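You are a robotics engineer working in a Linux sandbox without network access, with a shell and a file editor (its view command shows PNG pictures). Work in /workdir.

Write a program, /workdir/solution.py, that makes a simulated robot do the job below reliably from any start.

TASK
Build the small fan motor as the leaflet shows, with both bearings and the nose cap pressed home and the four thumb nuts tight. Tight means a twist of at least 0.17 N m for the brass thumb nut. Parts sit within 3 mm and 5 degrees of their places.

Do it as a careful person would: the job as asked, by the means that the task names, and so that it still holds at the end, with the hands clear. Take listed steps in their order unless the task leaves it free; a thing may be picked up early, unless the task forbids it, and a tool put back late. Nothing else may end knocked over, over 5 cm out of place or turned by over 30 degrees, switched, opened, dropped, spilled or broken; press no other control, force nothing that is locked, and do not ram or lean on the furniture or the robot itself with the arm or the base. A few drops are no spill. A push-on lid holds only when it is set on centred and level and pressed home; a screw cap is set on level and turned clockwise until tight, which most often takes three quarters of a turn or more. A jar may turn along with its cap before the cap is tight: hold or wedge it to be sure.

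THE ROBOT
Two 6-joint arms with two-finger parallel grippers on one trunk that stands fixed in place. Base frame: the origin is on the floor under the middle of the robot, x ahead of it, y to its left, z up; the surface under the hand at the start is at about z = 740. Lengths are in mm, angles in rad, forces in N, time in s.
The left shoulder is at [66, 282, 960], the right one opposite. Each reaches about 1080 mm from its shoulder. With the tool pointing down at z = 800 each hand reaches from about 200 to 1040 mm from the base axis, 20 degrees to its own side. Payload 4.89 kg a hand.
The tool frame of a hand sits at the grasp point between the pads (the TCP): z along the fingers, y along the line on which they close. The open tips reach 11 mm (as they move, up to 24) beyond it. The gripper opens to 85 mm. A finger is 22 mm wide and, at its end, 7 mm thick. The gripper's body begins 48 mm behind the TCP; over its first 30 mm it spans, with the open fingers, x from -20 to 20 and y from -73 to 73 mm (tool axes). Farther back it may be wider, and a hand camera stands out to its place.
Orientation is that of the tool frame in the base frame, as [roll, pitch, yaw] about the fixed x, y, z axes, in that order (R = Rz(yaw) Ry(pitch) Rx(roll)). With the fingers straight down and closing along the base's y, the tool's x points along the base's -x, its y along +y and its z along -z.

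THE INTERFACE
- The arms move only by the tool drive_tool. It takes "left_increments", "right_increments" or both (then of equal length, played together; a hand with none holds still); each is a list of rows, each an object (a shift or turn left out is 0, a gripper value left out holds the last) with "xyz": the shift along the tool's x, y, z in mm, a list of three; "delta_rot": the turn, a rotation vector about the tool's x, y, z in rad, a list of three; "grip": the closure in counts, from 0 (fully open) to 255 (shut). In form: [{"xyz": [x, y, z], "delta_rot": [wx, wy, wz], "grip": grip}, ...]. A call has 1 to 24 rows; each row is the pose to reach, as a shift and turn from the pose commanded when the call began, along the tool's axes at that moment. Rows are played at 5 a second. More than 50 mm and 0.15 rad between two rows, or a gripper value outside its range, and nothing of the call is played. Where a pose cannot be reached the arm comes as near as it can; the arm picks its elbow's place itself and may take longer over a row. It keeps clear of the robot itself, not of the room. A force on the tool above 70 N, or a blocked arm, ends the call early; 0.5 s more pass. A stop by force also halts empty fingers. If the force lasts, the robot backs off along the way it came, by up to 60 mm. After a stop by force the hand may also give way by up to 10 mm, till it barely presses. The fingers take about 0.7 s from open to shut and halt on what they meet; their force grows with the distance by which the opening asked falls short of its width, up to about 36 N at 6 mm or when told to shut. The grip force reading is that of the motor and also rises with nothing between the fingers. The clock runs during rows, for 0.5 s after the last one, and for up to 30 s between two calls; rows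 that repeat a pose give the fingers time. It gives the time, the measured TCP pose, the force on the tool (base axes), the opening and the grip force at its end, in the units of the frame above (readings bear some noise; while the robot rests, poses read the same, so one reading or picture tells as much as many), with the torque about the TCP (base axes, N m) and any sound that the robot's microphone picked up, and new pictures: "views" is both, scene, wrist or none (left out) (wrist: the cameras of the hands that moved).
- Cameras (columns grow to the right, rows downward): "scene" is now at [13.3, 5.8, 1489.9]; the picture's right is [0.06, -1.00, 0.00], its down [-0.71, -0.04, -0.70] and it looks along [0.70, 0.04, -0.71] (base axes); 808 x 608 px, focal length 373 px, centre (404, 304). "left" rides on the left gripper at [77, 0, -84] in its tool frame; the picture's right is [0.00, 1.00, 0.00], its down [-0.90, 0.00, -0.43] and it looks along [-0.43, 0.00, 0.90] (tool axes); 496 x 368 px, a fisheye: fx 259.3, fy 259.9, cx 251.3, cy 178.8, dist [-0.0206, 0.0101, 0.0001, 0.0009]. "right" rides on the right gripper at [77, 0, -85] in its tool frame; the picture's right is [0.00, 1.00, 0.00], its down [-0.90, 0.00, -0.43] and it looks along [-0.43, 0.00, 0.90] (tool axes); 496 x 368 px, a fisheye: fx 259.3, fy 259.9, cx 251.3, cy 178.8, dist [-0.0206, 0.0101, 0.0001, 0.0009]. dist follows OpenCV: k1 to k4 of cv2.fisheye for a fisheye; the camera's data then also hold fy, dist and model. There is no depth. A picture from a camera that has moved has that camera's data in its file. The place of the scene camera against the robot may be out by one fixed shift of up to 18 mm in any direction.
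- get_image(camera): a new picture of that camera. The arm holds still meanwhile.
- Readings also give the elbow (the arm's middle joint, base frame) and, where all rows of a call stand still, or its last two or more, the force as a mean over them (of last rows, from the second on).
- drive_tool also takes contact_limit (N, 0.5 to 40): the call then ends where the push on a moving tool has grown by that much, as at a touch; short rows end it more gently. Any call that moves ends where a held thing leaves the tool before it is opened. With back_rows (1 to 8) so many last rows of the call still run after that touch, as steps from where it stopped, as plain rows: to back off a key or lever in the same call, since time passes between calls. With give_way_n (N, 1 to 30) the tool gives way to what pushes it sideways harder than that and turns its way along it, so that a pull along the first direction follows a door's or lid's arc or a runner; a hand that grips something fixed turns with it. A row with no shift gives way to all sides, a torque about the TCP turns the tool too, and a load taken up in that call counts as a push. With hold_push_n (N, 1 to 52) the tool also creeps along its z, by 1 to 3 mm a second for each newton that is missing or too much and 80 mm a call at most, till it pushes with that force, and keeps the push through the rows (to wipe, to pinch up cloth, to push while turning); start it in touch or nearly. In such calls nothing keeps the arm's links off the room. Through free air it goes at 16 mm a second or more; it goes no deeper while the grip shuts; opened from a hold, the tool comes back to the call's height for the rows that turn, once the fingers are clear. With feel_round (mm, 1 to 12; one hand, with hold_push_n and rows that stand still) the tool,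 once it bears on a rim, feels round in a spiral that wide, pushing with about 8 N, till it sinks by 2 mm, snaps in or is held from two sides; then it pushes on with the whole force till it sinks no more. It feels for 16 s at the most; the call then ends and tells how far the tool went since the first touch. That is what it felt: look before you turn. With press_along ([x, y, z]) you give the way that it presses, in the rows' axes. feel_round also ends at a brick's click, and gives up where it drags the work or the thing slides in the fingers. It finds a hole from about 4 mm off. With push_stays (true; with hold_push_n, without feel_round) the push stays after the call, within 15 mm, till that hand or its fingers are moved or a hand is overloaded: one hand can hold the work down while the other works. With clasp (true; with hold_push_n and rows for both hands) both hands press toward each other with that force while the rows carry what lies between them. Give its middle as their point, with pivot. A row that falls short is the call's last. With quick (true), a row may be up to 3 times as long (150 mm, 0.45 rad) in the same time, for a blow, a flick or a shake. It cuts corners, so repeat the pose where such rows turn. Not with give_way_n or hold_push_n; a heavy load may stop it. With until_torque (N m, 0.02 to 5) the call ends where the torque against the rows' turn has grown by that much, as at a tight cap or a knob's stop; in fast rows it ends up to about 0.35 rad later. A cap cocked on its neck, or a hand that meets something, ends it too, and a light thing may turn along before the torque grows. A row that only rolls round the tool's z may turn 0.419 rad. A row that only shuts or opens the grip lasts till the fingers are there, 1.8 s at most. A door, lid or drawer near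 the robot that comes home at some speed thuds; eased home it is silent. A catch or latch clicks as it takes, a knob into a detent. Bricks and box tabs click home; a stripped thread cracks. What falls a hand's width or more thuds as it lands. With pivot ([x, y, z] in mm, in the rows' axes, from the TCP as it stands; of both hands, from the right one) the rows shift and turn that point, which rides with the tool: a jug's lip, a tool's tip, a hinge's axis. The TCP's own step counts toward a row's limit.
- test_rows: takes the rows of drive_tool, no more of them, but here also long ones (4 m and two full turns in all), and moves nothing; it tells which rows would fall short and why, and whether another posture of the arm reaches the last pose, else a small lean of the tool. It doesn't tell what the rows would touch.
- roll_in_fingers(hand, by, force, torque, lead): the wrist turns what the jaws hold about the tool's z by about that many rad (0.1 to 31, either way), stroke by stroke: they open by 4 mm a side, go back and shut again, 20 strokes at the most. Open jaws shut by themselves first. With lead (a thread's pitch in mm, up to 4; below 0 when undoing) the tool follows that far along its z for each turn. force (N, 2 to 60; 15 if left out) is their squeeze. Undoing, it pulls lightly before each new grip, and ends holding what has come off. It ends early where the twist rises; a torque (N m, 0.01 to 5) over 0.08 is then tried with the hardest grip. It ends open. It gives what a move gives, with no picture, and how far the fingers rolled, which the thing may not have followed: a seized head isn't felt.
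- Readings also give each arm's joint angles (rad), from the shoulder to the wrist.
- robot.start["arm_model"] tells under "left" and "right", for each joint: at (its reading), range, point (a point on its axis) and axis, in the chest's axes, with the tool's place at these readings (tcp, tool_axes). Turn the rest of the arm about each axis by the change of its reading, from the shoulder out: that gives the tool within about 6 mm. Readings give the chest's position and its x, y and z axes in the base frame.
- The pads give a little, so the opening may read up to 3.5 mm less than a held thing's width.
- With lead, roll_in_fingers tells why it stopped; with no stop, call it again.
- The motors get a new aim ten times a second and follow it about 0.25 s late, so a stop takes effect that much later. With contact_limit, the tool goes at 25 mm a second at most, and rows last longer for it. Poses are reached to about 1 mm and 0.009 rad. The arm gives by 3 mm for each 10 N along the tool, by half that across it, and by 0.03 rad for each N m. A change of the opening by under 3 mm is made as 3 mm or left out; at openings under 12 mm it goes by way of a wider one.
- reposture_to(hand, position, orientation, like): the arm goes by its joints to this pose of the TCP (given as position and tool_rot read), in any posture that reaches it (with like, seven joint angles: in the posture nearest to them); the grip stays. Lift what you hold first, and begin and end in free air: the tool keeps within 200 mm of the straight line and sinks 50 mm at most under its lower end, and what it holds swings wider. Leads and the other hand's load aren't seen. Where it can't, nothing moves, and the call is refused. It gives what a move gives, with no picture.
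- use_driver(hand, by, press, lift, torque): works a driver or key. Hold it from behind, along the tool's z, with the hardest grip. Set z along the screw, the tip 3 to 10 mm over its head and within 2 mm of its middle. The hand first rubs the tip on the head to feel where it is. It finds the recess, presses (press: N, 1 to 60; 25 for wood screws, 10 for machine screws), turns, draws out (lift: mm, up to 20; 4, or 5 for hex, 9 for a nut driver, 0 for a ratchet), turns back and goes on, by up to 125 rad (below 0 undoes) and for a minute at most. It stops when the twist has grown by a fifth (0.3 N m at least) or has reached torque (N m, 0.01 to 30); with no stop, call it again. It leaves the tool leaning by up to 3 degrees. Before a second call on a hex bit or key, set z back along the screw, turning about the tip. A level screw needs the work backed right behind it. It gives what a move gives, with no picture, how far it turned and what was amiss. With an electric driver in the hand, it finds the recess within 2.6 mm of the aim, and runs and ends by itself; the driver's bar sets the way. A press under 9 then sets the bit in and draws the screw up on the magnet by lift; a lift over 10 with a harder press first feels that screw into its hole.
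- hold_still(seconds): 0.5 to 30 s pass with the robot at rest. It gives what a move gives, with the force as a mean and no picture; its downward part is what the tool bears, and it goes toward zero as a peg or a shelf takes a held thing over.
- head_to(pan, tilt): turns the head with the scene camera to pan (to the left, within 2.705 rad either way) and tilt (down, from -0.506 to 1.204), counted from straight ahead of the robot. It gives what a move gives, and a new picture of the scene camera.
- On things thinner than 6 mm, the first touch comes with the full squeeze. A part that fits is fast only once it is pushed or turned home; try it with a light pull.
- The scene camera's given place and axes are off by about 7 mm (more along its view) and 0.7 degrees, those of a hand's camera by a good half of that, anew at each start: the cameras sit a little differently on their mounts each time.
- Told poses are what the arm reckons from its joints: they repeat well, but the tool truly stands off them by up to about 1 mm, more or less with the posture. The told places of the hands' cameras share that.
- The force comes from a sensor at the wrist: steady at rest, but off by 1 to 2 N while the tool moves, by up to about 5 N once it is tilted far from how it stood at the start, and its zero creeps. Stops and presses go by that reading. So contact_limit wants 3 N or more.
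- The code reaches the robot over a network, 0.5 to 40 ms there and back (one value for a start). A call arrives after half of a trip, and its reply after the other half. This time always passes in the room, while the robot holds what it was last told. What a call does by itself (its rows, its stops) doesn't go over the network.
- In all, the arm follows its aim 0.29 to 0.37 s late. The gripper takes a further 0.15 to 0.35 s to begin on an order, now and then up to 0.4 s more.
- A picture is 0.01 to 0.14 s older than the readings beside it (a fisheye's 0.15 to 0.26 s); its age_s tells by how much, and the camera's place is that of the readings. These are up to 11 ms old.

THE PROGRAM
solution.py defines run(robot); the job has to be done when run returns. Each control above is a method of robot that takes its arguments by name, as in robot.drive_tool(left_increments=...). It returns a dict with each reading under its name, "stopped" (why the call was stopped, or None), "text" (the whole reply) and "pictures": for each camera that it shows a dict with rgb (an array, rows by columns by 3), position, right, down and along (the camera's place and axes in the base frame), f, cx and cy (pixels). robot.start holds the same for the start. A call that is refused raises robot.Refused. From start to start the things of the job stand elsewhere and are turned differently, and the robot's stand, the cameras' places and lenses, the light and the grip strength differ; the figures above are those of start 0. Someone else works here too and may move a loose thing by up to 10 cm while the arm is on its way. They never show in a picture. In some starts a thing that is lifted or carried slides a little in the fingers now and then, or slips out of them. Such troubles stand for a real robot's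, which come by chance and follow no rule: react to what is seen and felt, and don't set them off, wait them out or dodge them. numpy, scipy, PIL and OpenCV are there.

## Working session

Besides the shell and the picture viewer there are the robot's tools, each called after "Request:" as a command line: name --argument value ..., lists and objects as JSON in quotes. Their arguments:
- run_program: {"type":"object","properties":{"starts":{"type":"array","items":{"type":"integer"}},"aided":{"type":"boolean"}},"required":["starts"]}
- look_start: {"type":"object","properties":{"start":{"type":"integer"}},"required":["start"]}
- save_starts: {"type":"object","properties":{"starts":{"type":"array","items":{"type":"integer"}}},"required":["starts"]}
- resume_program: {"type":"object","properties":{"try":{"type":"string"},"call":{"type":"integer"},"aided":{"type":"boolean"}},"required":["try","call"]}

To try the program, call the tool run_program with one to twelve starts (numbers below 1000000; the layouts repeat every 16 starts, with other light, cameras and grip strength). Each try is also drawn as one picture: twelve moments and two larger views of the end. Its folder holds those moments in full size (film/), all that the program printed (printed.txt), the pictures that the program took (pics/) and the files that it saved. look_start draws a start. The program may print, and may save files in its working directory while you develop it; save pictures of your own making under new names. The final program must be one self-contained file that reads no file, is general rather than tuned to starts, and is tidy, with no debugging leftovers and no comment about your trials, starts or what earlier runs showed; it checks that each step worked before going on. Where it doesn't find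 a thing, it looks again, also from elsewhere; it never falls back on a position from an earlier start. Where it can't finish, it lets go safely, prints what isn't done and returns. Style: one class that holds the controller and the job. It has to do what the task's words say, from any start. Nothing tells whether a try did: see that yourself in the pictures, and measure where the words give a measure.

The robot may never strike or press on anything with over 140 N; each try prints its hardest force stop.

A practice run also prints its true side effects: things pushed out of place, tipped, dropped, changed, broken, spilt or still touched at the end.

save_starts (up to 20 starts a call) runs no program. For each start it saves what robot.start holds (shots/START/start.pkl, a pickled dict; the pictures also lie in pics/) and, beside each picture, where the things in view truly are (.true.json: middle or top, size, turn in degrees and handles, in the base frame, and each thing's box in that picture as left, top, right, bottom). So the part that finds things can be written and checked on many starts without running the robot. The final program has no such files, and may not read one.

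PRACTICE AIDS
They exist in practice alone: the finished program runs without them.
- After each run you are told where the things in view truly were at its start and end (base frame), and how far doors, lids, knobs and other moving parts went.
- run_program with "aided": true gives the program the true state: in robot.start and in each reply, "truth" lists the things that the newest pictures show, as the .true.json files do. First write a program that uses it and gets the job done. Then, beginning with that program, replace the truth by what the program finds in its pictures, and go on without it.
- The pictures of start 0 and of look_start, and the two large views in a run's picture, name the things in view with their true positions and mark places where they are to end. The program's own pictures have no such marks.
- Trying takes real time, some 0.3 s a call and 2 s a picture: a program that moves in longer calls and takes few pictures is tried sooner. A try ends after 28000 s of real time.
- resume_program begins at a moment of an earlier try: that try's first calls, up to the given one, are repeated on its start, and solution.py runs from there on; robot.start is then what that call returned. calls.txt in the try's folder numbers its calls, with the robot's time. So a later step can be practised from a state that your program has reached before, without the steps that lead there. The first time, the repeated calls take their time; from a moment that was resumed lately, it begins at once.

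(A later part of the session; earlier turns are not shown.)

```bash
cd /workdir; cat src/g_job.py
```

```text
class Setback(Exception):
    """Something went wrong that a new attempt may mend."""


class DeadEnd(Exception):
    """The job cannot go on."""


class MotorBuilder:
    """Drives the two arms, keeps a model of the bench and builds the motor step by step."""

    def __init__(self, robot):
        self.robot, self.state = robot, dict(robot.start)
        self.model = robot.start["arm_model"]
        self.aim = {hand: self.pose(hand) for hand in HANDS}
        self.mount = {hand: np.zeros(6) for hand in HANDS}
        self.wood, self.base = {}, {}
        self.hand = self.hold = self.board = self.leaflet = None
        self.fixed, self.loose, self.built, self.misses, self.flaws = [], [], [], [], []
        self.survey_shifts = itertools.cycle(((0, 0, 0), (-30, 45, 0), (-15, -45, 0)))

    # Moving the arms

    def command(self, control, **arguments):
        try:
            self.state.update(getattr(self.robot, control)(**arguments))
        except self.robot.Refused as refusal:
            raise Setback(f"a move was refused: {refusal}") from None

    def pose(self, hand):
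        axes = Rotation.from_euler("xyz", self.state[hand + "_tool_rot"]).as_matrix()
        return np.array(self.state[hand + "_position"], float), axes

    def joints(self, hand, position, axes):
        """The arm's joint angles at a tool pose, or None if that is out of comfortable reach."""
        frame = np.array(self.state["chest axes"])
        joints = solve_joints(self.model[hand], frame @ (position - self.state["chest position"]), frame @ axes)
        if joints is None or joints[3] < 0.24 or abs(joints[5] - np.pi / 2) > 1.25:
            return None
        low, high = np.transpose(self.model[hand]["range"])
        return joints if ((joints > low + 0.12) & (joints < high - 0.12) | (low == high)).all() else None

    def eased(self, hand, position, axes):
        """The pose, or one within reach that points a little outward and, failing that, lies nearer."""
        outward = unit((position - [60, SIDE[hand] * 420, 0]) * [1, 1, 0])
        for k in range(60):
            pose = position - outward * 8 * max(k - 10, 0), turn(np.cross(outward, UP) * 0.04 * min(k, 10)) @ axes
            if self.joints(hand, *pose) is not None:
                return pose
        raise Setback("a pose is out of reach")

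    def route(self, hand, goals, pace=45.0):
        """Rows of poses from the present aim through the goals; the wrist never turns round the back."""
        start, axes = self.aim[hand]
        wrist = SIDE[hand] * self.state[hand + "_joint angles"][-1]
        rows, yaw = [], wrist + wrap(yaw_of(axes) - wrist)
        tilt = rotvec(turn(-UP * yaw) @ axes @ TOOL_DOWN)
        for end, axes in goals:
            end_yaw = yaw_of(axes)
            end_tilt = rotvec(turn(-UP * end_yaw) @ axes @ TOOL_DOWN)
            angle = abs(end_yaw - yaw) + np.linalg.norm(end_tilt - tilt)
            count = np.ceil(max(np.linalg.norm(end - start) / pace, angle / 0.14) - 1e-3)
            for share in np.minimum(np.arange(1, count + 2) / count, 1) if count > 0 else ():
                turned = turn(UP * (yaw + (end_yaw - yaw) * share)) @ turn(tilt + (end_tilt - tilt) * share)
                rows.append((start + (end - start) * share, turned @ TOOL_DOWN))
            start, yaw, tilt = end, end_yaw, end_tilt
        return rows or [self.aim[hand]]

    def play(self, routes, opening=None, rest=1, views=None, **options):
        """Plays rows of poses for one hand or both, and tells whether a touch ended them."""
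        count = max(map(len, routes.values())) + rest
        routes = {hand: rows + rows[-1:] * (count - len(rows)) for hand, rows in routes.items()}
        grip = {} if opening is None else {"grip": int(round(255 - 3 * min(opening, 85)))}
        for chunk in np.array_split(np.arange(count), -(-count // 24)):
            call = dict(options, **({"views": views} if views and chunk[-1] == count - 1 else {}))
            for hand, rows in routes.items():
                origin, frame = self.aim[hand]
                call[hand + "_increments"] = [dict(grip, xyz=((rows[i][0] - origin) @ frame).tolist(),
                                                   delta_rot=rotvec(frame.T @ rows[i][1]).tolist()) for i in chunk]
            self.command("drive_tool", **call)
            self.aim.update({hand: rows[chunk[-1]] for hand, rows in routes.items()})
            stopped = self.state["stopped"]
            if stopped: self.say("STOP", stopped[:110], self.pose(hand)[0], self.state[hand + "_ft_force"], self.state[hand + "_opening"])  #DBG
            if stopped or self.lost():
                break
        for hand in routes:
            (position, axes), (origin, frame) = self.pose(hand), self.aim[hand]
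            if stopped or np.abs(position - origin).max() > 1.2 or np.abs(rotvec(axes @ frame.T)).max() > 0.012:
                if not stopped and not options and np.abs(position - self.aim[hand][0]).max() > 3: self.say("OFF AIM", position - self.aim[hand][0])  #DBG
                self.aim[hand] = position, axes
        if self.lost():
            name, self.hold = self.hold.name, None
            raise Setback(f"the {name} slipped out of the fingers")
        if stopped and "left the tool" in stopped:
            reached = np.argmin([np.linalg.norm(row[0] - self.aim[hand][0]) for row in routes[hand]])
            return self.play({hand: rows[reached:] for hand, rows in routes.items()}, opening, 0, views, **options)
        if stopped and not options:
            raise Setback(f"the arm was stopped: {stopped}")
        return bool(stopped)

    def lost(self):
        return bool(self.hold) and (self.state[self.hand + "_opening"] < self.hold.width - 5
                                    or "left the tool" in (self.state["stopped"] or ""))

    def move(self, *goals, pace=45.0, **options):
        return self.play({self.hand: self.route(self.hand, goals, pace)}, **options)

    def shift(self, by, **options):
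        position, axes = self.aim[self.hand]
        return self.move((position + by, axes), **options)

    def rise(self, by, pace=15.0, **options):
        position, axes = self.aim[self.hand]
        self.move(self.eased(self.hand, position + UP * max(by, 0), axes), pace=pace, **options)

    def height_map(self, margin):
        """The height of the highest thing within the margin of each cell of the bench."""
        points, tops = self.obstacles(leaflet=False), np.full((400, 400), BOARD_Z)
        np.maximum.at(tops, cells(points), points[:, 2])
        return maximum_filter(tops, 2 * int(margin / CELL) + 1)

    def clear_heights(self, poses):
        """For each pose, the least height of the TCP at which wrist, hand and load are clear over all things."""
        tops = np.maximum(self.height_map(25 if self.hold else 65), BOARD_Z + 20)
        body = np.vstack([lattice(*box) for box in hand_boxes(self.hold.width if self.hold else 85)])
        if self.hold:
            body = np.vstack([body, cloud([carried(self.hold, np.zeros(3), np.eye(3))])])
        heights = []
        for position, axes in poses:
            wrist = self.wrist(self.hand, self.joints(self.hand, position, axes))
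            points = np.vstack([position + body @ axes.T, *(lattice(point - 50, point + 50) for point in wrist)])
            heights.append(position[2] + (tops[cells(points)] - points[:, 2]).max() + 12)
        return np.array(heights)

    def detour(self, start, end):
        """Way points over the board that lead the held part round other things rather than over them."""
        tops = self.height_map(KINDS[self.hold.name].shape.bulk.reach + 10)
        toll = 1 + 6 * (tops > BOARD_Z) + 12 * (tops > BOARD_Z + 13)
        middle = (start + end) / 2
        nodes = grid(self.board.middle[:2] - [35, 0], (125, 375), 25.0, middle[2]).reshape(-1, 3)
        nodes = np.vstack([start, end, nodes[abs(nodes[:, 1] - middle[1]) < abs(start[1] - middle[1]) + 110]])
        legs = (nodes - nodes[:, None])[..., :2]
        lines = nodes[:, None, None, :2] + legs[:, :, None] * np.linspace(0.01, 0.99, 40)[:, None]
        costs = np.linalg.norm(legs, axis=2) * toll[cells(lines)].mean(axis=2) + 30
        _, before = dijkstra(costs, indices=1, return_predecessors=True)
        path = [before[0]]
        while path[-1] != 1:
            path.append(before[path[-1]])
        return nodes[path[:-1]]

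    def fly(self, position, axes, **options):
        """Takes the working hand to a pose. It turns well before the leaflet, and carries slowly and low."""
        hand, (start, frame) = self.hand, self.aim[self.hand]
        front = [self.base[hand].middle[0] + 80, np.inf, np.inf]
        first, last = np.minimum(start, front), np.minimum(position, front)
        vias = self.detour(first, last) if self.hold else []
        legs = [(first, frame), *((via, axes) for via in vias), (last, axes), (position, axes)]
        poses = [self.eased(hand, *pose) for pose in [(start, frame)] + self.route(hand, legs, 24 if self.hold else 42)]
        needs = maximum_filter(self.clear_heights(poses), 3)
        needs[[0, -1]] = np.maximum(needs[[0, -1]], [start[2], position[2]])
        way = np.cumsum([0] + [np.linalg.norm((b - a)[:2]) for (a, _), (b, _) in itertools.pairwise(poses)])
        heights = np.maximum((needs - 3 * abs(way - way[:, None])).max(axis=1), min(start[2], position[2]))
        vias = [self.eased(hand, np.r_[point[:2], height], turned) for (point, turned), height in zip(poses, heights)]
        self.say("fly", heights.round()[::max(len(heights) // 6, 1)], len(heights), [leg[0][:2].round() for leg in legs]) if self.hold else None  #DBG
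        self.move(*vias, (position, axes), pace=30 if self.hold else 48, **options)

    def park_pose(self, hand):
        return np.array([500, SIDE[hand] * 470, 990.0]), tool_axes(0)

    def use(self, hand):
        """Makes this the working hand, or neither; the one that worked before goes to the side."""
        if self.hand and self.hand != hand:
            self.fly(*self.park_pose(self.hand), opening=85)
        self.hand = hand

    # The model of the bench

    def seat(self, hand, step, foot):
        """A step's part in its place on the base as this hand sees it, with its foot at that height."""
        base, shape = self.base[hand], KINDS[step.name].shape
        middle = base.middle + base.axes @ [*step.spot, 0]
        thing = place(shape, [*middle[:2], foot + shape.height / 2], base.axes)
        thing.name = step.name
        return thing

    def stack(self, hand):
        """The base's seat and studs and the parts that are built in."""
        base = self.base[hand]
        return [place(shape, base.middle + base.axes @ [*spot, BASE_TOP + shape.height / 2 - base.middle[2]])
                for shape, spot in [(SEAT, (0, 0))] + [(STUD, stud) for stud in STUDS]] + \
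            [self.seat(hand, step, step.home) for step in self.built]

    def mark_slabs(self, but=None):
        """Lists the flat tops on which a part may have come to rest: the wooden block, the base and the front plate."""
        plates = [thing for thing in self.loose + self.stack("left")[5:] if thing.name == "plate" and thing is not but]
        self.board.slabs = [(self.fixed[0], BOARD_Z + self.fixed[0].shape.height), (self.base["left"], BASE_TOP)] + \
            [(plate, to_base(plate, UP * (PLATE.slab[4] + 0.7))[2]) for plate in plates if stands(plate)]

    def obstacles(self, but=None, leaflet=True):
        hand = self.hand or HANDS[0]
        loose = [thing for thing in self.loose if thing is not but and thing.merit > SURE]
        card = [self.leaflet] if leaflet and self.leaflet else []
        return cloud([self.base[hand], *self.stack(hand), *self.fixed, *loose, *card])

    def wrist(self, hand, joints):
        """Points along the middle of the arm's last links."""
        links = chain(self.model[hand], joints)[3] @ self.state["chest axes"] + self.state["chest position"]
        return np.array([(links[3] + 2 * links[4]) / 3, links[4], links[5]])

    def room(self, hand, position, axes, opening, points):
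        """The gap between hand or wrist and the points; below zero out of reach. The joint angles come with it."""
        joints = self.joints(hand, position, axes)
        if joints is None:
            return -1.0, None
        wrist = np.vstack([self.wrist(hand, joints), position - 242 * axes[:, 2]])
        body = corners(hand_boxes(opening)[8:]).reshape(-1, 3) @ axes.T + position
        wrist_gap = min(np.linalg.norm(points - point, axis=1).min() for point in wrist)
        return min(hand_gap(points, position, axes, opening), wrist_gap - 65, wrist[:, 2].min() - BOARD_Z - 65,
                   body[:, 2].min() - BOARD_Z), joints

    # Looking

    def view(self, hand):
        view = make_view(self.state["pictures"][hand], self.mount[hand])
        mask_hand(view, *self.pose(hand), self.state[hand + "_opening"])
        view.wood = self.wood.get(hand)
        self.keep(view, hand)  #DBG
        return view

    def look_from(self, position, axes, **options):
        self.fly(position, axes, views="wrist", **options)
        return self.view(self.hand)

    def look_at(self, point, yaws):
        """Views of a point from close by, one for each yaw that leaves room for the hand."""
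        points, views = self.obstacles(), []
        for yaw in yaws:
            for height, lean in itertools.product((75, 105, 140, 180), (0, 0.25, 0.5)):
                axes = tool_axes(yaw, lean)
                position = point - height * axes[:, 2]
                if self.room(self.hand, position, axes, 85, points)[0] > 15:
                    views.append(self.look_from(position, axes, opening=85))
                    break
        return views

    def overhead(self, hand, x, y, lean=0.0, z=1015.0):
        """The tool's pose that has its camera high over a place."""
        axes = tool_axes(0, lean)
        return self.eased(hand, np.array([x, y, z]) - axes @ CAMERA_IN_TOOL, axes)

    def views_over(self, hand, near):
        """Two high views of a place, from its left and its right."""
        views = []
        for side in (80, -80):
            pose = self.overhead(hand, near[0] - 85, near[1] + SIDE[hand] * side, z=1060 + 60 * bool(self.hold))
            self.play({hand: self.route(hand, [pose])}, views="wrist")
            views.append(self.view(hand))
        return views

    def calibrate(self, hand, places):
        """Finds the base, and from views all round it the error in this hand's camera mount."""
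        for near in places:
            views = self.views_over(hand, near)
            base = guess_base(views, near)
            if base is None:
                continue
            for yaw in (-2.2, -1.1, 0.0, 1.1, 2.2):
                axes = tool_axes(yaw)
                pose = self.eased(hand, np.r_[base.middle[:2], 925] - 30 * axes[:, 0], axes)
                self.play({hand: self.route(hand, [pose])}, views="wrist")
< truncated lines 273-553 >
...'s pose that has the held part on it.

        A part that is laid down does not point away from the robot, for so it could not be raised.
        """
        hand, hold, points = self.hand, self.hold, self.obstacles()
        lean, quarters, _ = resting_lean(hold)
        spots = to_base(self.board, grid((0, 0), (135, 360), 15.0, BOARD.height).reshape(-1, 3))
        inset = (BOARD.slab[:2] - np.abs(to_own(self.board, spots)[:, :2])).min(axis=1)
        shape = KINDS[hold.name].shape.bulk
        free = np.minimum(cKDTree(points[:, :2]).query(spots[:, :2])[0], inset + 15)
        free -= max(shape.reach, shape.height / 2 * (quarters == 1))
        cost = (2 * np.maximum(45 - free, 0) + 0.1 * np.linalg.norm(spots - self.aim[hand][0], axis=1)
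                + 0.15 * abs(to_own(self.board, spots)[:, 0] + 80) + 0.5 * np.maximum(70 - inset, 0))
        opening = min(hold.width + 10, 85)
        yaws = [0, 0.5, -0.5, 1, -1, 1.5, -1.5]
        if quarters == 1 and not KINDS[hold.name].two_ended:
            yaws = [yaw for yaw in yaws + [2, -2] if (tool_axes(yaw, lean) @ hold.axes)[0, 2] < 0.1]
        for spot in spots[np.argsort(cost)][free[np.argsort(cost)] > 14]:
            arms = (self.joints(other, spot + UP * (shape.height + 60), tool_axes(0)) for other in fitters)
            if not any(joints is not None and joints[3] > 0.5 for joints in arms):
                continue
            for yaw in yaws:
                axes = tool_axes(yaw, lean)
                thing = carried(hold, np.zeros(3), axes)
                position = spot + UP * low_point(thing) - thing.middle
                if min(self.room(hand, position + UP * up, axes, opening, points)[0] for up in (0, 30)) > 10:
                    self.say("put down", spot, yaw, lean, quarters)  #DBG
                    return spot, position, axes
        raise DeadEnd("there is no free place on the board")

    def put_down(self, fitters):
        """Sets the held part on the board, upright if it can be."""
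        for _ in range(3):
            spot, position, axes = self.free_place(fitters)
            if self.check_hold(self.look_from(position + UP * 25, axes)):
                break
        self.move((position - UP * 12, axes), pace=2.5, contact_limit=3)
        thing = carried(self.hold, *self.pose(self.hand))
        self.tell("down", thing, self.pose(self.hand)[0] - position)  #DBG
        if resting_lean(self.hold)[1] == 0:
            thing.axes = turn(UP * (yaw_of(axes) + self.hold.twist))
        thing.middle[2], thing.merit = spot[2] + low_point(thing), 1.0
        self.let_go()
        self.loose.append(thing)
        self.rise(45)

    # Building a part in

    def tool_pose(self, hand, step, hold, yaw, foot):
        """The tool's pose that has the held part upright at its place, with its foot at that height."""
        axes = self.base[hand].axes @ tool_axes(yaw, hold.lean)
        return self.seat(hand, step, foot).middle - axes @ hold.middle, axes

    def lowest(self, step, hold):
        """How far down the part can be led before its guide would meet the palm."""
        return max(step.rest, step.guide - 49.5 - hold.middle[2] - KINDS[step.name].shape.height / 2)

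    def way_in(self, hand, step, hold):
        """The yaw at which this hand has most room to build the part in, or None."""
        part, foot = KINDS[step.name], self.lowest(step, hold)
        points, middle = self.obstacles(), self.seat(hand, step, foot).middle
        points = points[(np.linalg.norm((points - middle)[:, :2], axis=1) > 9) & (points[:, 2] > foot + part.tip + 1)]
        options = []
        for yaw in wrap(np.arange(part.turns or 24) * 2 * np.pi / (part.turns or 24) - hold.twist):
            gap, _ = self.room(hand, *self.tool_pose(hand, step, hold, yaw, foot + 8), min(part.width + 10, 85), points)
            joints = self.joints(hand, *self.tool_pose(hand, step, hold, yaw, step.mouth + 6))
            if abs(yaw) < 2.4 and gap > 3 and joints is not None:
                options.append((min(gap, 12) - 1.5 * abs(yaw), yaw))
        return max(options)[1] if options else None

    def fitters(self, step):
        """The hands that can build this step's part in."""
        part = KINDS[step.name]
        hold = SimpleNamespace(name=step.name, lean=0.0, twist=0.0,
                               middle=UP * (tip_depth(part.width) + part.tip - part.shape.height / 2))
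        yaws = {hand: self.way_in(hand, step, hold) for hand in HANDS}
        elbows = {hand: self.joints(hand, *self.tool_pose(hand, step, hold, yaw, step.mouth + 6))[3]
                  for hand, yaw in yaws.items() if yaw is not None}
        return [hand for hand, bend in elbows.items() if bend > min(0.45, max(elbows.values()) - 0.01)]

    def foot(self):
        """Where the held part's foot is."""
        return to_base(carried(self.hold, *self.pose(self.hand)), np.zeros(3))

    def stack_top(self):
        return cloud(self.stack(self.hand))[:, 2].max()

    def line_up(self, step):
        """Brings the held part over its place, measuring it and the base until both have kept still."""
        hand = self.hand
        for _ in range(4):
            yaw = self.way_in(hand, step, self.hold)
            if yaw is None:
                raise Setback(f"the {step.name} cannot be brought in as it is held")
            view = self.look_from(*self.eased(hand, *self.tool_pose(hand, step, self.hold, yaw, self.stack_top() + 12)))
            steady = self.check_hold(view)
            if not steady and step.name != "rotor":
                raise Setback(f"the {step.name} has slid in the fingers")
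            if self.follow_base(view) and steady:
                break
        self.move(self.eased(hand, *self.tool_pose(hand, step, self.hold, yaw, self.stack_top() + 8)), pace=8, rest=0)
        self.move(self.tool_pose(hand, step, self.hold, yaw, step.mouth + 5), pace=5, contact_limit=5)
        aside = (self.seat(hand, step, 0).middle - self.foot()) * [1, 1, 0]
        self.tell("mouth", carried(self.hold, *self.pose(hand)), aside, yaw)  #DBG
        self.shift(aside * (self.foot()[2] < step.mouth + 8), rest=0)

    def lower(self, step):
        """Leads the held part down, giving way and feeling round where it catches; tells whether it went in."""
        lowest, felt, last = self.lowest(step, self.hold), False, np.inf
        for _ in range(8):
            self.shift(UP * (lowest - 4 * (lowest == step.rest) - self.foot()[2]), pace=3, contact_limit=5)
            foot = self.foot()[2]
            self.say("lowered", foot, lowest, self.state[self.hand + "_ft_force"])  #DBG
            if foot < lowest + 2.2:
                return foot > (step.rest if step.press is None else step.home) - 3
            if foot < last - 1.5:
                push = np.array(self.state[self.hand + "_ft_force"]) * [1, 1, 0]
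                self.shift(np.clip(0.15 * push, -0.8, 0.8) + UP * 1.5)
            elif felt:
                break
            else:
                self.shift(0, rest=4, hold_push_n=10, feel_round=4, press_along=(-self.aim[self.hand][1][2]).tolist())
                self.say("FELT", self.foot(), re.findall("first touch: [^\n]*", self.state["text"]))  #DBG
                felt = True
            last = foot
        return self.foot()[2] < step.mouth - 14

    def insert(self, step):
        for _ in range(2):
            self.line_up(step)
            if self.lower(step):
                return self.let_go()
            self.say("NOT IN")  #DBG
            self.rise(self.stack_top() + 12 - self.foot()[2], pace=6)
        raise Setback(f"the {step.name} does not go in")

    def centred(self, step, tips, opening):
        """The tool's pose over the middle of a step's place, with the fingertips at that height."""
        middle = self.seat(self.hand, step, 0).middle
        return np.r_[middle[:2], tips + tip_depth(opening)], tool_axes(yaw_of(self.aim[self.hand][1]))

    def press(self, step):
        """Presses a push fit with the fingertips; tells whether it is home."""
        top = step.home + KINDS[step.name].shape.height
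        self.shift(UP * (top + 12 + tip_depth(step.press) - self.aim[self.hand][0][2]), pace=8, rest=0)
        self.move(self.centred(step, top + 12, step.press), pace=8)
        self.shift(0, opening=step.press, rest=3)
        for most in (38, 50):
            if not self.move(self.centred(step, top - 4, step.press), pace=3, contact_limit=5):
                return False
            for force in (20, most):
                self.shift(0, rest=7, hold_push_n=force)
                self.say("press", force, self.pose(self.hand)[0][2] - tip_depth(step.press) - top, self.state[self.hand + "_ft_force"])  #DBG
            proud = self.pose(self.hand)[0][2] - tip_depth(step.press) - top
            self.shift(UP * 24, pace=6)
            if proud < 1.0:
                break
        return abs(proud) < 2.5

    def tighten(self, step):
        """Runs a thumb nut down its stud; tells whether it came tight at the end of its thread.

        The nut is held high up, and the strokes keep to the sector in which the knuckles pass clear of the shaft.
        """
        hand, part, rolled, tight = self.hand, KINDS[step.name], 0.0, False
        x, y, _ = self.base[hand].axes @ [*step.spot, 0]
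        thread = (step.rest - step.home) / PITCH * 2 * np.pi
        for _ in range(int(1.5 * thread / STROKE)):
            foot = step.rest - min(rolled, thread) / (2 * np.pi) * PITCH
            position, _ = self.centred(step, foot + part.shape.height - 5.5, part.width)
            self.move((position, tool_axes(np.arctan(y / x) + STROKE / 2)), rest=0)
            self.command("roll_in_fingers", hand=hand, by=STROKE, force=15, torque=0.25, lead=PITCH)
            self.aim[hand] = self.pose(hand)
            self.say("roll", self.state.get("fingers rolled"), self.state.get("strokes"), self.pose(hand)[0] - position, yaw_of(self.aim[hand][1]), self.state[hand + "_opening"], self.state["stopped"])  #DBG
            rolled += self.state["fingers rolled"]
            stopped = self.state["stopped"] or ""
            tight = "torque" in stopped and rolled > 0.9 * thread
            if tight or "nothing" in stopped:
                break
            if self.state[hand + "_opening"] < part.width + 5:
                self.shift(0, opening=part.width + 8, rest=2)
        self.shift(0, opening=part.width + 8, rest=2)
        return tight

    def confirm(self, step):
        """Tells whether the part shows in its place; if it turns up elsewhere, its step is open again."""
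        def shows(view):
            thing = self.seat(self.hand, step, step.home)
            self.tell("confirm", thing, merit_of(thing, [view], NUDGES).max())  #DBG
            return merit_of(thing, [view], NUDGES).max() > step.sight

        self.rise(self.stack_top() + 40 - self.aim[self.hand][0][2], views="wrist")
        if shows(self.view(self.hand)):
            return True
        self.say("LOOK AGAIN")  #DBG
        middle = self.seat(self.hand, step, step.home).middle
        views = self.look_at(middle, (-1.0, 1.0))
        if views:
            self.follow_base(views[-1])
        if any(map(shows, views)):
            return True
        self.built.pop()
        self.search(middle)
        if step.name not in self.lacking(0.45):
            raise Setback(f"the {step.name} has not stayed in its place")
        self.built.append(step)
        return False

    # The job

    def attempt(self, step):
        """Tries one step; tells whether it is done or the part has only been set down in a better way."""
        fitters = self.fitters(step)
        if not fitters:
            raise DeadEnd(f"neither hand reaches the place of the {step.name}")
        if not self.take(step.name, fitters):
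            self.put_down(fitters)
            return False
        self.insert(step)
        self.built.append(step)
        fast = self.tighten(step) if step.name == "nut" else step.press is None or self.press(step)
        if not self.confirm(step):
            self.flaws.append(f"a {step.name} is not seen in its place")
        if not fast:
            self.flaws.append(f"a {step.name} is not {'tight' if step.name == 'nut' else 'pressed home'}")
        return True

    def recover(self, step, setback):
        """Frees the working hand after a setback and looks for a part that has fallen."""
        if self.hold:
            self.put_down(self.fitters(step) or HANDS)
        elif "slipped" in str(setback):
            near = self.pose(self.hand)[0]
            self.shift(0, opening=KINDS[step.name].width + 10, rest=2)
            self.rise(30)
            self.search(near)

    def carry_out(self, step):
        """Attempts a step until it is done."""
        setback, done = None, len(self.built) + 1
        for _ in range(14):
            self.say("=== STEP", done - 1, step.name)  #DBG
            try:
                if setback:
                    last, setback = setback, None
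                    self.recover(step, last)
                if self.attempt(step):
                    return
            except Setback as trouble:
                self.say("SETBACK", trouble)  #DBG
                setback = trouble
                if len(self.built) == done:
                    self.flaws.append(f"a {step.name} is in but not checked, for {trouble}")
                    return self.rise(self.stack_top() + 40 - self.aim[self.hand][0][2])
        raise DeadEnd(setback or f"the {step.name} could not be set upright")

    def prepare(self):
        """Clears the view, finds the base, calibrates both hands' cameras on it and surveys the bench."""
        self.play({hand: self.route(hand, [self.park_pose(hand)]) for hand in HANDS}, opening=85, views="scene")
        places = green_places(self.state["pictures"]["scene"])[:2]
        places += [np.array([x, 0.0, BOARD_Z]) for x in (700, 580, 820)]
        for hand in HANDS:
            self.calibrate(hand, [base.middle for base in self.base.values()] + places)
        self.survey()
        if self.lacking():
            self.say("LACKING", self.lacking())  #DBG
            self.survey()

    def withdraw(self):
        """Sets down what is held and takes the working hand to the side."""
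        try:
            if self.hold:
                self.put_down(HANDS)
            self.use(None)
        except (Setback, DeadEnd) as trouble:
            self.flaws.append(f"the hands are not clear, for {trouble}")

    def work(self):
        try:
            self.prepare()
            for step in STEPS[len(self.built):]:
                self.carry_out(step)
        except (Setback, DeadEnd) as trouble:
            rest = ", ".join(step.name for step in STEPS[len(self.built):])
            self.flaws.append(f"{trouble}; still to be built in: {rest}")
        self.withdraw()
        print("Not done: " + "; ".join(self.flaws) if self.flaws else "The motor is built.")


def run(robot):
    MotorBuilder(robot).work()
```

```bash
cd /workdir; sed -n 270,556p src/g_job.py
```

```text
                axes = tool_axes(yaw)
                pose = self.eased(hand, np.r_[base.middle[:2], 925] - 30 * axes[:, 0], axes)
                self.play({hand: self.route(hand, [pose])}, views="wrist")
                views.append(self.view(hand))
            fit(base, views, np.diag([10, 10, 0, 0, 0, 0.1]), (16, 12, 8, 4), 2)
            base.shape = BARE_BASE
            share = fit(base, views, np.diag([3, 3, 0, 0, 0, 0.03]), (3, 2, 2), 2)
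            self.say("calibrate", hand, base.middle, rotvec(base.axes)[2] * 1000, views[0].mount, share)  #DBG
            if share > 0.65:
                base.shape = BASE
                self.hand, self.base[hand], self.mount[hand] = hand, base, views[0].mount
                return self.use(None)
        raise Setback("the green base was not found")

    def survey(self):
        """Looks over the whole bench with both hands and lists the loose parts."""
        self.use(None)
        x, y, _ = self.base["left"].middle + next(self.survey_shifts)
        seen = {hand: [] for hand in HANDS}
        for row, (ahead, lean) in enumerate(((-170, -0.15), (-70, -0.15), (-10, 0.1), (45, 0.2))):
            for across in (420, 260, 100)[::(-1) ** row]:
                self.play({hand: self.route(hand, [self.overhead(hand, x + ahead, y + across - shift, lean)])
                           for hand, shift in zip(HANDS, (0, 520))}, opening=85, views="wrist")
                for hand in HANDS:
                    seen[hand].append(self.view(hand))
        self.play({hand: self.route(hand, [self.park_pose(hand)]) for hand in HANDS})
        views = seen["left"] + seen["right"]
        self.board = self.board or place(BOARD, [x - 10, y, (TABLE_Z + BOARD_Z) / 2], self.base["left"].axes)
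        fit(self.board, views, np.diag([20, 20, 0, 0, 0, 0.05]), (12, 6, 3, 2))
        self.fixed = [place(shape, to_base(self.board, np.r_[x, y, BOARD.height + shape.height / 2]), self.board.axes)
                      for shape, x, y in FIXTURES]
        points = grid(self.board.middle, (140, 370), 10.0, BOARD_Z)
        for hand in HANDS:
            wood = gather(seen[hand], [tones(view.rgb) for view in seen[hand]], points, 0.7)
            self.wood[hand] = np.nanmedian(wood.reshape(-1, 3), axis=0)
            for view in seen[hand]:
                view.wood = self.wood[hand]
        self.leaflet = find_leaflet(views, self.board) or self.leaflet
        self.add_parts(views, self.board.middle + [25, 0, 0], (230, 530))

    def add_parts(self, views, centre, half):
        """Brings the list of loose parts up to date for a rectangle that the views show."""
        listed, self.loose = sorted(self.loose, key=lambda thing: -thing.merit), []
        for thing in listed:
            near = nearest_views(views, thing.middle, 4)
            unseen = len(near) < 3 or (np.abs(thing.middle - centre)[:2] > half).any()
            wanted = thing.name in self.lacking() and thing.merit > SURE
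            if (unseen and thing.name in self.needed()) or (wanted and merit_of(thing, near, NUDGES).max() > 0.3):
                self.loose.append(thing)
        self.mark_slabs()
        points = grid(centre, half, 2.0)
        points[..., 2] = ground(self.board, points)
        allowed = to_own(self.board, points)[..., 0] > -205
        if self.leaflet:
            own = to_own(self.leaflet, points)
            allowed &= (own[..., 2] > 4) | (abs(own[..., 1]) > LEAFLET.slab[1] + 5)
        found = detect(self.lacking(CERTAIN), views, self.board, points, allowed, self.loose + self.stack("left"))
        for thing in found: self.tell("found", thing)  #DBG
        self.loose += found

    def search(self, near):
        """Looks anew at the surroundings of a place, where a part may have been moved or has fallen."""
        x, y = min(near[0], self.base[self.hand].middle[0] + 85), near[1]
        spots = ((-120, 70, -0.1), (-120, -70, -0.1), (-40, -70, 0.15), (-40, 70, 0.15))
        views = [self.look_from(*self.overhead(self.hand, x + a, y + b, lean), opening=85) for a, b, lean in spots]
        self.add_parts(views, near, (140, 140))

    def forget(self, thing):
        self.loose = [other for other in self.loose if other is not thing]

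    def needed(self):
        return Counter(step.name for step in STEPS[len(self.built):])

    def lacking(self, merit=SURE):
        """The kinds of which fewer are known to lie about than are still needed."""
        return self.needed() - Counter(thing.name for thing in self.loose if thing.merit > merit)

    def follow_base(self, view):
        """Measures the base again, for it lies loose; it is looked for if it isn't where it was."""
        hand, old = self.hand, self.base[self.hand]
        for thing in self.stack(hand)[5:] + ([carried(self.hold, *self.pose(hand))] if self.hold else []):
            hide(view, cloud([thing])[::7])
        base, far = (place(BASE, old.middle, old.axes) for _ in range(2))
        share = fit(base, [view], np.diag([1.5, 1.5, 0, 0, 0, 0.01]), (5, 3, 2, 2))
        far_share = fit(far, [view], np.diag([8, 8, 0, 0, 0, 0.1]), (24, 16, 12, 8, 4, 2, 2))
        if far_share > share + 0.04:
            self.say("FAR BASE", share, far_share)  #DBG
            base, share = far, far_share
        self.say("base", base.middle - old.middle, rotvec(base.axes @ old.axes.T)[2] * 1000, share)  #DBG
        if share < 0.4:
            self.rise(40)
            views = self.views_over(hand, old.middle)
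            base = guess_base(views, old.middle)
            if base is None or fit(base, views, np.diag([10, 10, 0, 0, 0, 0.1]), (12, 8, 4, 2, 2)) < 0.3:
                raise Setback("the base is not to be seen")
            self.say("BASE REFOUND", base.middle - old.middle)  #DBG
        shift, spin = base.middle - old.middle, rotvec(base.axes @ old.axes.T)
        moved = np.linalg.norm(shift) + 44 * abs(spin[2]) > 1.5
        for thing in self.base.values() if moved else [old]:
            weight = 1.0 if moved else 0.65
            thing.middle, thing.axes = thing.middle + weight * shift, turn(weight * spin) @ thing.axes
        return share >= 0.4

    # Taking a part up and setting it down

    def plan_grip(self, thing, hands, fitters):
        """The best way to take a part: from above by a hand that can build it in, or else so as to set it down anew."""
        points, options, best = self.obstacles(but=thing), [], None
        self.mark_slabs(but=thing)
        for axes, hand in itertools.product(grip_axes(thing), hands):
            hold = hold_on(thing, thing.middle, axes)
            lean, quarters, tipping = resting_lean(hold)
            direct = stands(thing) and axes[2, 2] < -0.999 and hand in fitters
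            cost = (100 * (quarters + (not direct)) + 40 * tipping + 6 * (abs(lean_of(axes)) + abs(lean))
                    + 1.5 * abs(yaw_of(axes)) + 30 * abs(axes[2, 1]) - 0.02 * SIDE[hand] * thing.middle[1])
            if tipping < 1:
                options.append(SimpleNamespace(hand=hand, axes=axes, direct=direct, cost=cost, width=hold.width))
        for grip in sorted(options, key=lambda grip: grip.cost):
            if best and grip.cost > best.cost:
                break
            over = thing.middle + UP * (thing.shape.height / 2 + 20) - 24 * grip.axes[:, 2]
            if self.joints(grip.hand, over, grip.axes) is None:
                continue
            for slack, aside in itertools.product((18, 9), (0, 4.5, -4.5)):
                opening = min(grip.width + slack, 85)
                position, worth = grip_place(thing, grip.axes, opening, aside, self.board)
                hover = position + UP * max(thing.middle[2] + low_point(thing) - position[2] + 42, 30)
                gap, joints = self.room(grip.hand, position, grip.axes, opening, points)
                gap = min(gap, self.room(grip.hand, hover, grip.axes, opening, points)[0])
                if worth < 2.5 or gap < 1.5:
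                    continue
                cost = (grip.cost + 4 * max(9 - gap, 0) + 20 * max(0.6 - joints[3], 0) + 3 * max(7 - worth, 0)
                        + 18 - slack + 3 * abs(aside))
                if best is None or cost < best.cost:
                    best = SimpleNamespace(**vars(grip), opening=opening, position=position, hover=hover)
                    best.cost = cost
                    best.info = (gap, worth, joints[3], aside)  #DBG
                if gap > 7 and not aside:
                    break
        return best

    def plan_push(self, thing):
        """A stroke of the shut fingers that pushes a part out to where there is more room, or None."""
        points, own = self.obstacles(but=thing), cloud([thing]) - thing.middle
        foot = thing.middle[2] - low_point(thing)
        walls, strokes = cKDTree(points[points[:, 2] > foot + 3, :2]), []
        for way in turn(UP * np.arange(24)[:, None] * np.pi / 12)[:, :, 0]:
            path = thing.middle + way * np.linspace(0, PUSH, 8)[:, None]
            gaps = walls.query((path[:, None] + own)[..., :2])[0].min(axis=1)
            level = ground(self.board, path).max() < foot + 3 and to_own(self.board, path[-1])[0] > -140
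            if level and gaps.min() > min(gaps[0] - 0.5, 2):
                strokes.append((gaps[-1], way))
        leans, asides, yaws = (0, -0.3, 0.3, -0.6), (0, 5, -5), np.linspace(-2.25, 2.25, 13)
        for (_, way), lean, aside, yaw in itertools.product(sorted(strokes, key=lambda s: -s[0]), leans, asides, yaws):
            axes = tool_axes(yaw, lean)
            tips = finger_ends(0) @ axes.T
            start = thing.middle + way * ((own @ way).min() - (tips @ way).max() - 3) + aside * np.cross(UP, way)
            start[2] = ground(self.board, start + tips, 2).max() + 2.5 - tips[:, 2].min()
            stops = [start, start + way * PUSH / 2, start + way * PUSH, start + UP * 40]
            low = start[2] + tips[:, 2].min() < thing.middle[2] + 2
            if low and all(hand_gap(points, stop, axes, 0) > 2 for stop in stops):
                for hand in HANDS:
                    if all(self.room(hand, stop, axes, 0, points)[0] > 2 for stop in stops):
                        return SimpleNamespace(hand=hand, axes=axes, start=start, end=stops[2])
        return None

    def push_clear(self, thing):
        """Pushes a part out of a corner in which it cannot be gripped, and looks where it has got to."""
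        push = self.plan_push(thing)
        if push is None:
            return self.misses.append(thing.middle)
        self.say("PUSH", push.hand, push.start, push.end, yaw_of(push.axes), lean_of(push.axes))  #DBG
        self.use(push.hand)
        self.fly(push.start + UP * 40, push.axes, opening=0, rest=3)
        if not self.move((push.start, push.axes), pace=5, contact_limit=4):
            self.move((push.end, push.axes), pace=4, contact_limit=4)
        self.rise(45)
        self.forget(thing)
        return self.search(push.end)

    def choose(self, name):
        """The loose part of this kind that is surest to be there; the bench is surveyed anew if none is."""
        def trust(thing):
            return thing.merit * 0.7 ** sum(np.linalg.norm((thing.middle - miss)[:2]) < 12 for miss in self.misses)

        for surveys in range(3):
            if surveys:
                self.survey()
            things = [thing for thing in self.loose if thing.name == name]
            if things and (surveys or max(map(trust, things)) > 0.3):
                return max(things, key=trust)
        raise DeadEnd(f"no {name} was found")

    def examine(self, thing, views):
        """Replaces a listed part by what close views show in its place; if that is nothing, it is looked for."""
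        part = KINDS[thing.name]
        self.forget(thing)
        self.mark_slabs()
        names = [name for name in KINDS if name == thing.name
                 or name in self.lacking(CERTAIN) and not (part.blob or KINDS[name].blob)]
        seen = identify(names, to_base(thing, UP * part.heart), 10, views, self.board) if views else None
        if seen: self.tell("examine", seen, seen.middle - thing.middle, [round(merit_of(seen, [v])[0], 2) for v in views])  #DBG
        if seen is None or seen.merit < 0.25 or merit_of(seen, views[-1:])[0] < 0.3 * seen.merit:
            self.misses.append(thing.middle)
            self.search(thing.middle)
            raise Setback(f"the {thing.name} is not where it was")
        self.loose.append(seen)
        if seen.name != thing.name:
            raise Setback(f"what looked like a {thing.name} is a {seen.name}")
        return seen

    def take(self, name, fitters):
        """Picks up a part of this kind; tells whether it is held ready to be built in."""
        def plan(hands):
            grip = self.plan_grip(thing, hands, fitters)
            if grip is None:
                self.push_clear(thing)
                raise Setback(f"there is no way to grip the {name}")
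            self.say("plan", grip.hand, grip.direct, grip.position, yaw_of(grip.axes), lean_of(grip.axes), grip.opening, grip.info, grip.cost)  #DBG
            return grip

        thing = self.choose(name)
        grip = self.plan_grip(thing, HANDS, fitters)
        self.use(grip.hand if grip else HANDS[int(thing.middle[1] < self.board.middle[1])])
        yaw = np.clip(yaw_of(grip.axes), -1.2, 1.2) if grip else 0.0
        target = thing.middle + UP * max(low_point(thing) - 40, 0)
        views = self.look_at(target, (yaw - 1.0, yaw + 1.0))
        views += self.look_at(target, (yaw, yaw - 0.5, yaw + 0.5)[:2 - len(views) + (not stands(thing))])
        thing = self.examine(thing, views)
        grip = plan(HANDS)
        if grip.hand != self.hand:
            self.use(grip.hand)
            views = self.look_at(target, (yaw - 0.8, yaw + 0.8))
        views.append(self.look_from(grip.hover, grip.axes, opening=grip.opening))
        thing = self.examine(thing, views)
        final = plan([self.hand])
        if np.linalg.norm(rotvec(final.axes @ grip.axes.T)) > 0.3 or final.opening != grip.opening:
            self.fly(final.hover, final.axes, opening=final.opening)
        else:
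            self.move((final.hover, final.axes), pace=10)
        self.close_on(thing, final)
        return final.direct

    def close_on(self, thing, grip):
        """Comes down round the part with care, shuts the fingers, checks its width and lifts it."""
        hand, width = self.hand, grip.width
        astray = (self.pose(hand)[0] - self.aim[hand][0]) * [1, 1, 0]
        self.move((grip.position - astray, grip.axes), pace=5, contact_limit=4)
        self.tell("at part", thing, self.pose(hand)[0] - grip.position)  #DBG
        short = self.pose(hand)[0][2] - grip.position[2]
        if short < 2:
            self.shift(UP * 0.7 * bool(self.state["stopped"]), opening=0, rest=3)
        if short >= 2 or not width - 4 < self.state[hand + "_opening"] < width + 1.5:
            self.say("MISS", short, self.state[hand + "_opening"])  #DBG
            self.shift(0, opening=grip.opening, rest=2)
            self.rise(grip.hover[2] - self.aim[hand][0][2])
            self.forget(thing)
            self.misses.append(thing.middle)
            self.search(thing.middle)
            raise Setback(f"the fingers missed the {thing.name}")
        self.forget(thing)
        self.hold = hold_on(thing, *self.pose(hand))
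        self.say("held", self.hold, self.state[hand + "_opening"], self.state[hand + "_finger_force"])  #DBG
        self.rise(25, pace=8)

    def check_hold(self, view):
        """Takes note of how the part sits in the fingers; tells whether it has about kept its place."""
        position, axes = self.pose(self.hand)
        self.tell("carried", carried(self.hold, position, axes))  #DBG
        thing = seen_hold(self.hold, position, axes, view)
        hold = hold_on(thing, position, axes)
        slide = np.linalg.norm(hold.middle - self.hold.middle)
        tip = np.linalg.norm(rotvec(hold.axes @ self.hold.axes.T))
        self.say("hold" if slide < 2.5 and tip < 0.08 else "SLID", self.hold.name, hold.middle - self.hold.middle, tip, thing.merit)  #DBG
        if slide > 1.0 or tip > 0.035:
            self.hold = hold
        return slide < 2.5 and tip < 0.08

    def let_go(self):
        width, self.hold = self.hold.width, None
        self.shift(0, opening=width + 10, rest=2)

    def free_place(self, fitters):
        """A free spot on the board in reach of one of these hands, and the tool's pose that has the held part on it.

        A part that is laid down does not point away from the robot, for so it could not be raised.
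        """
```

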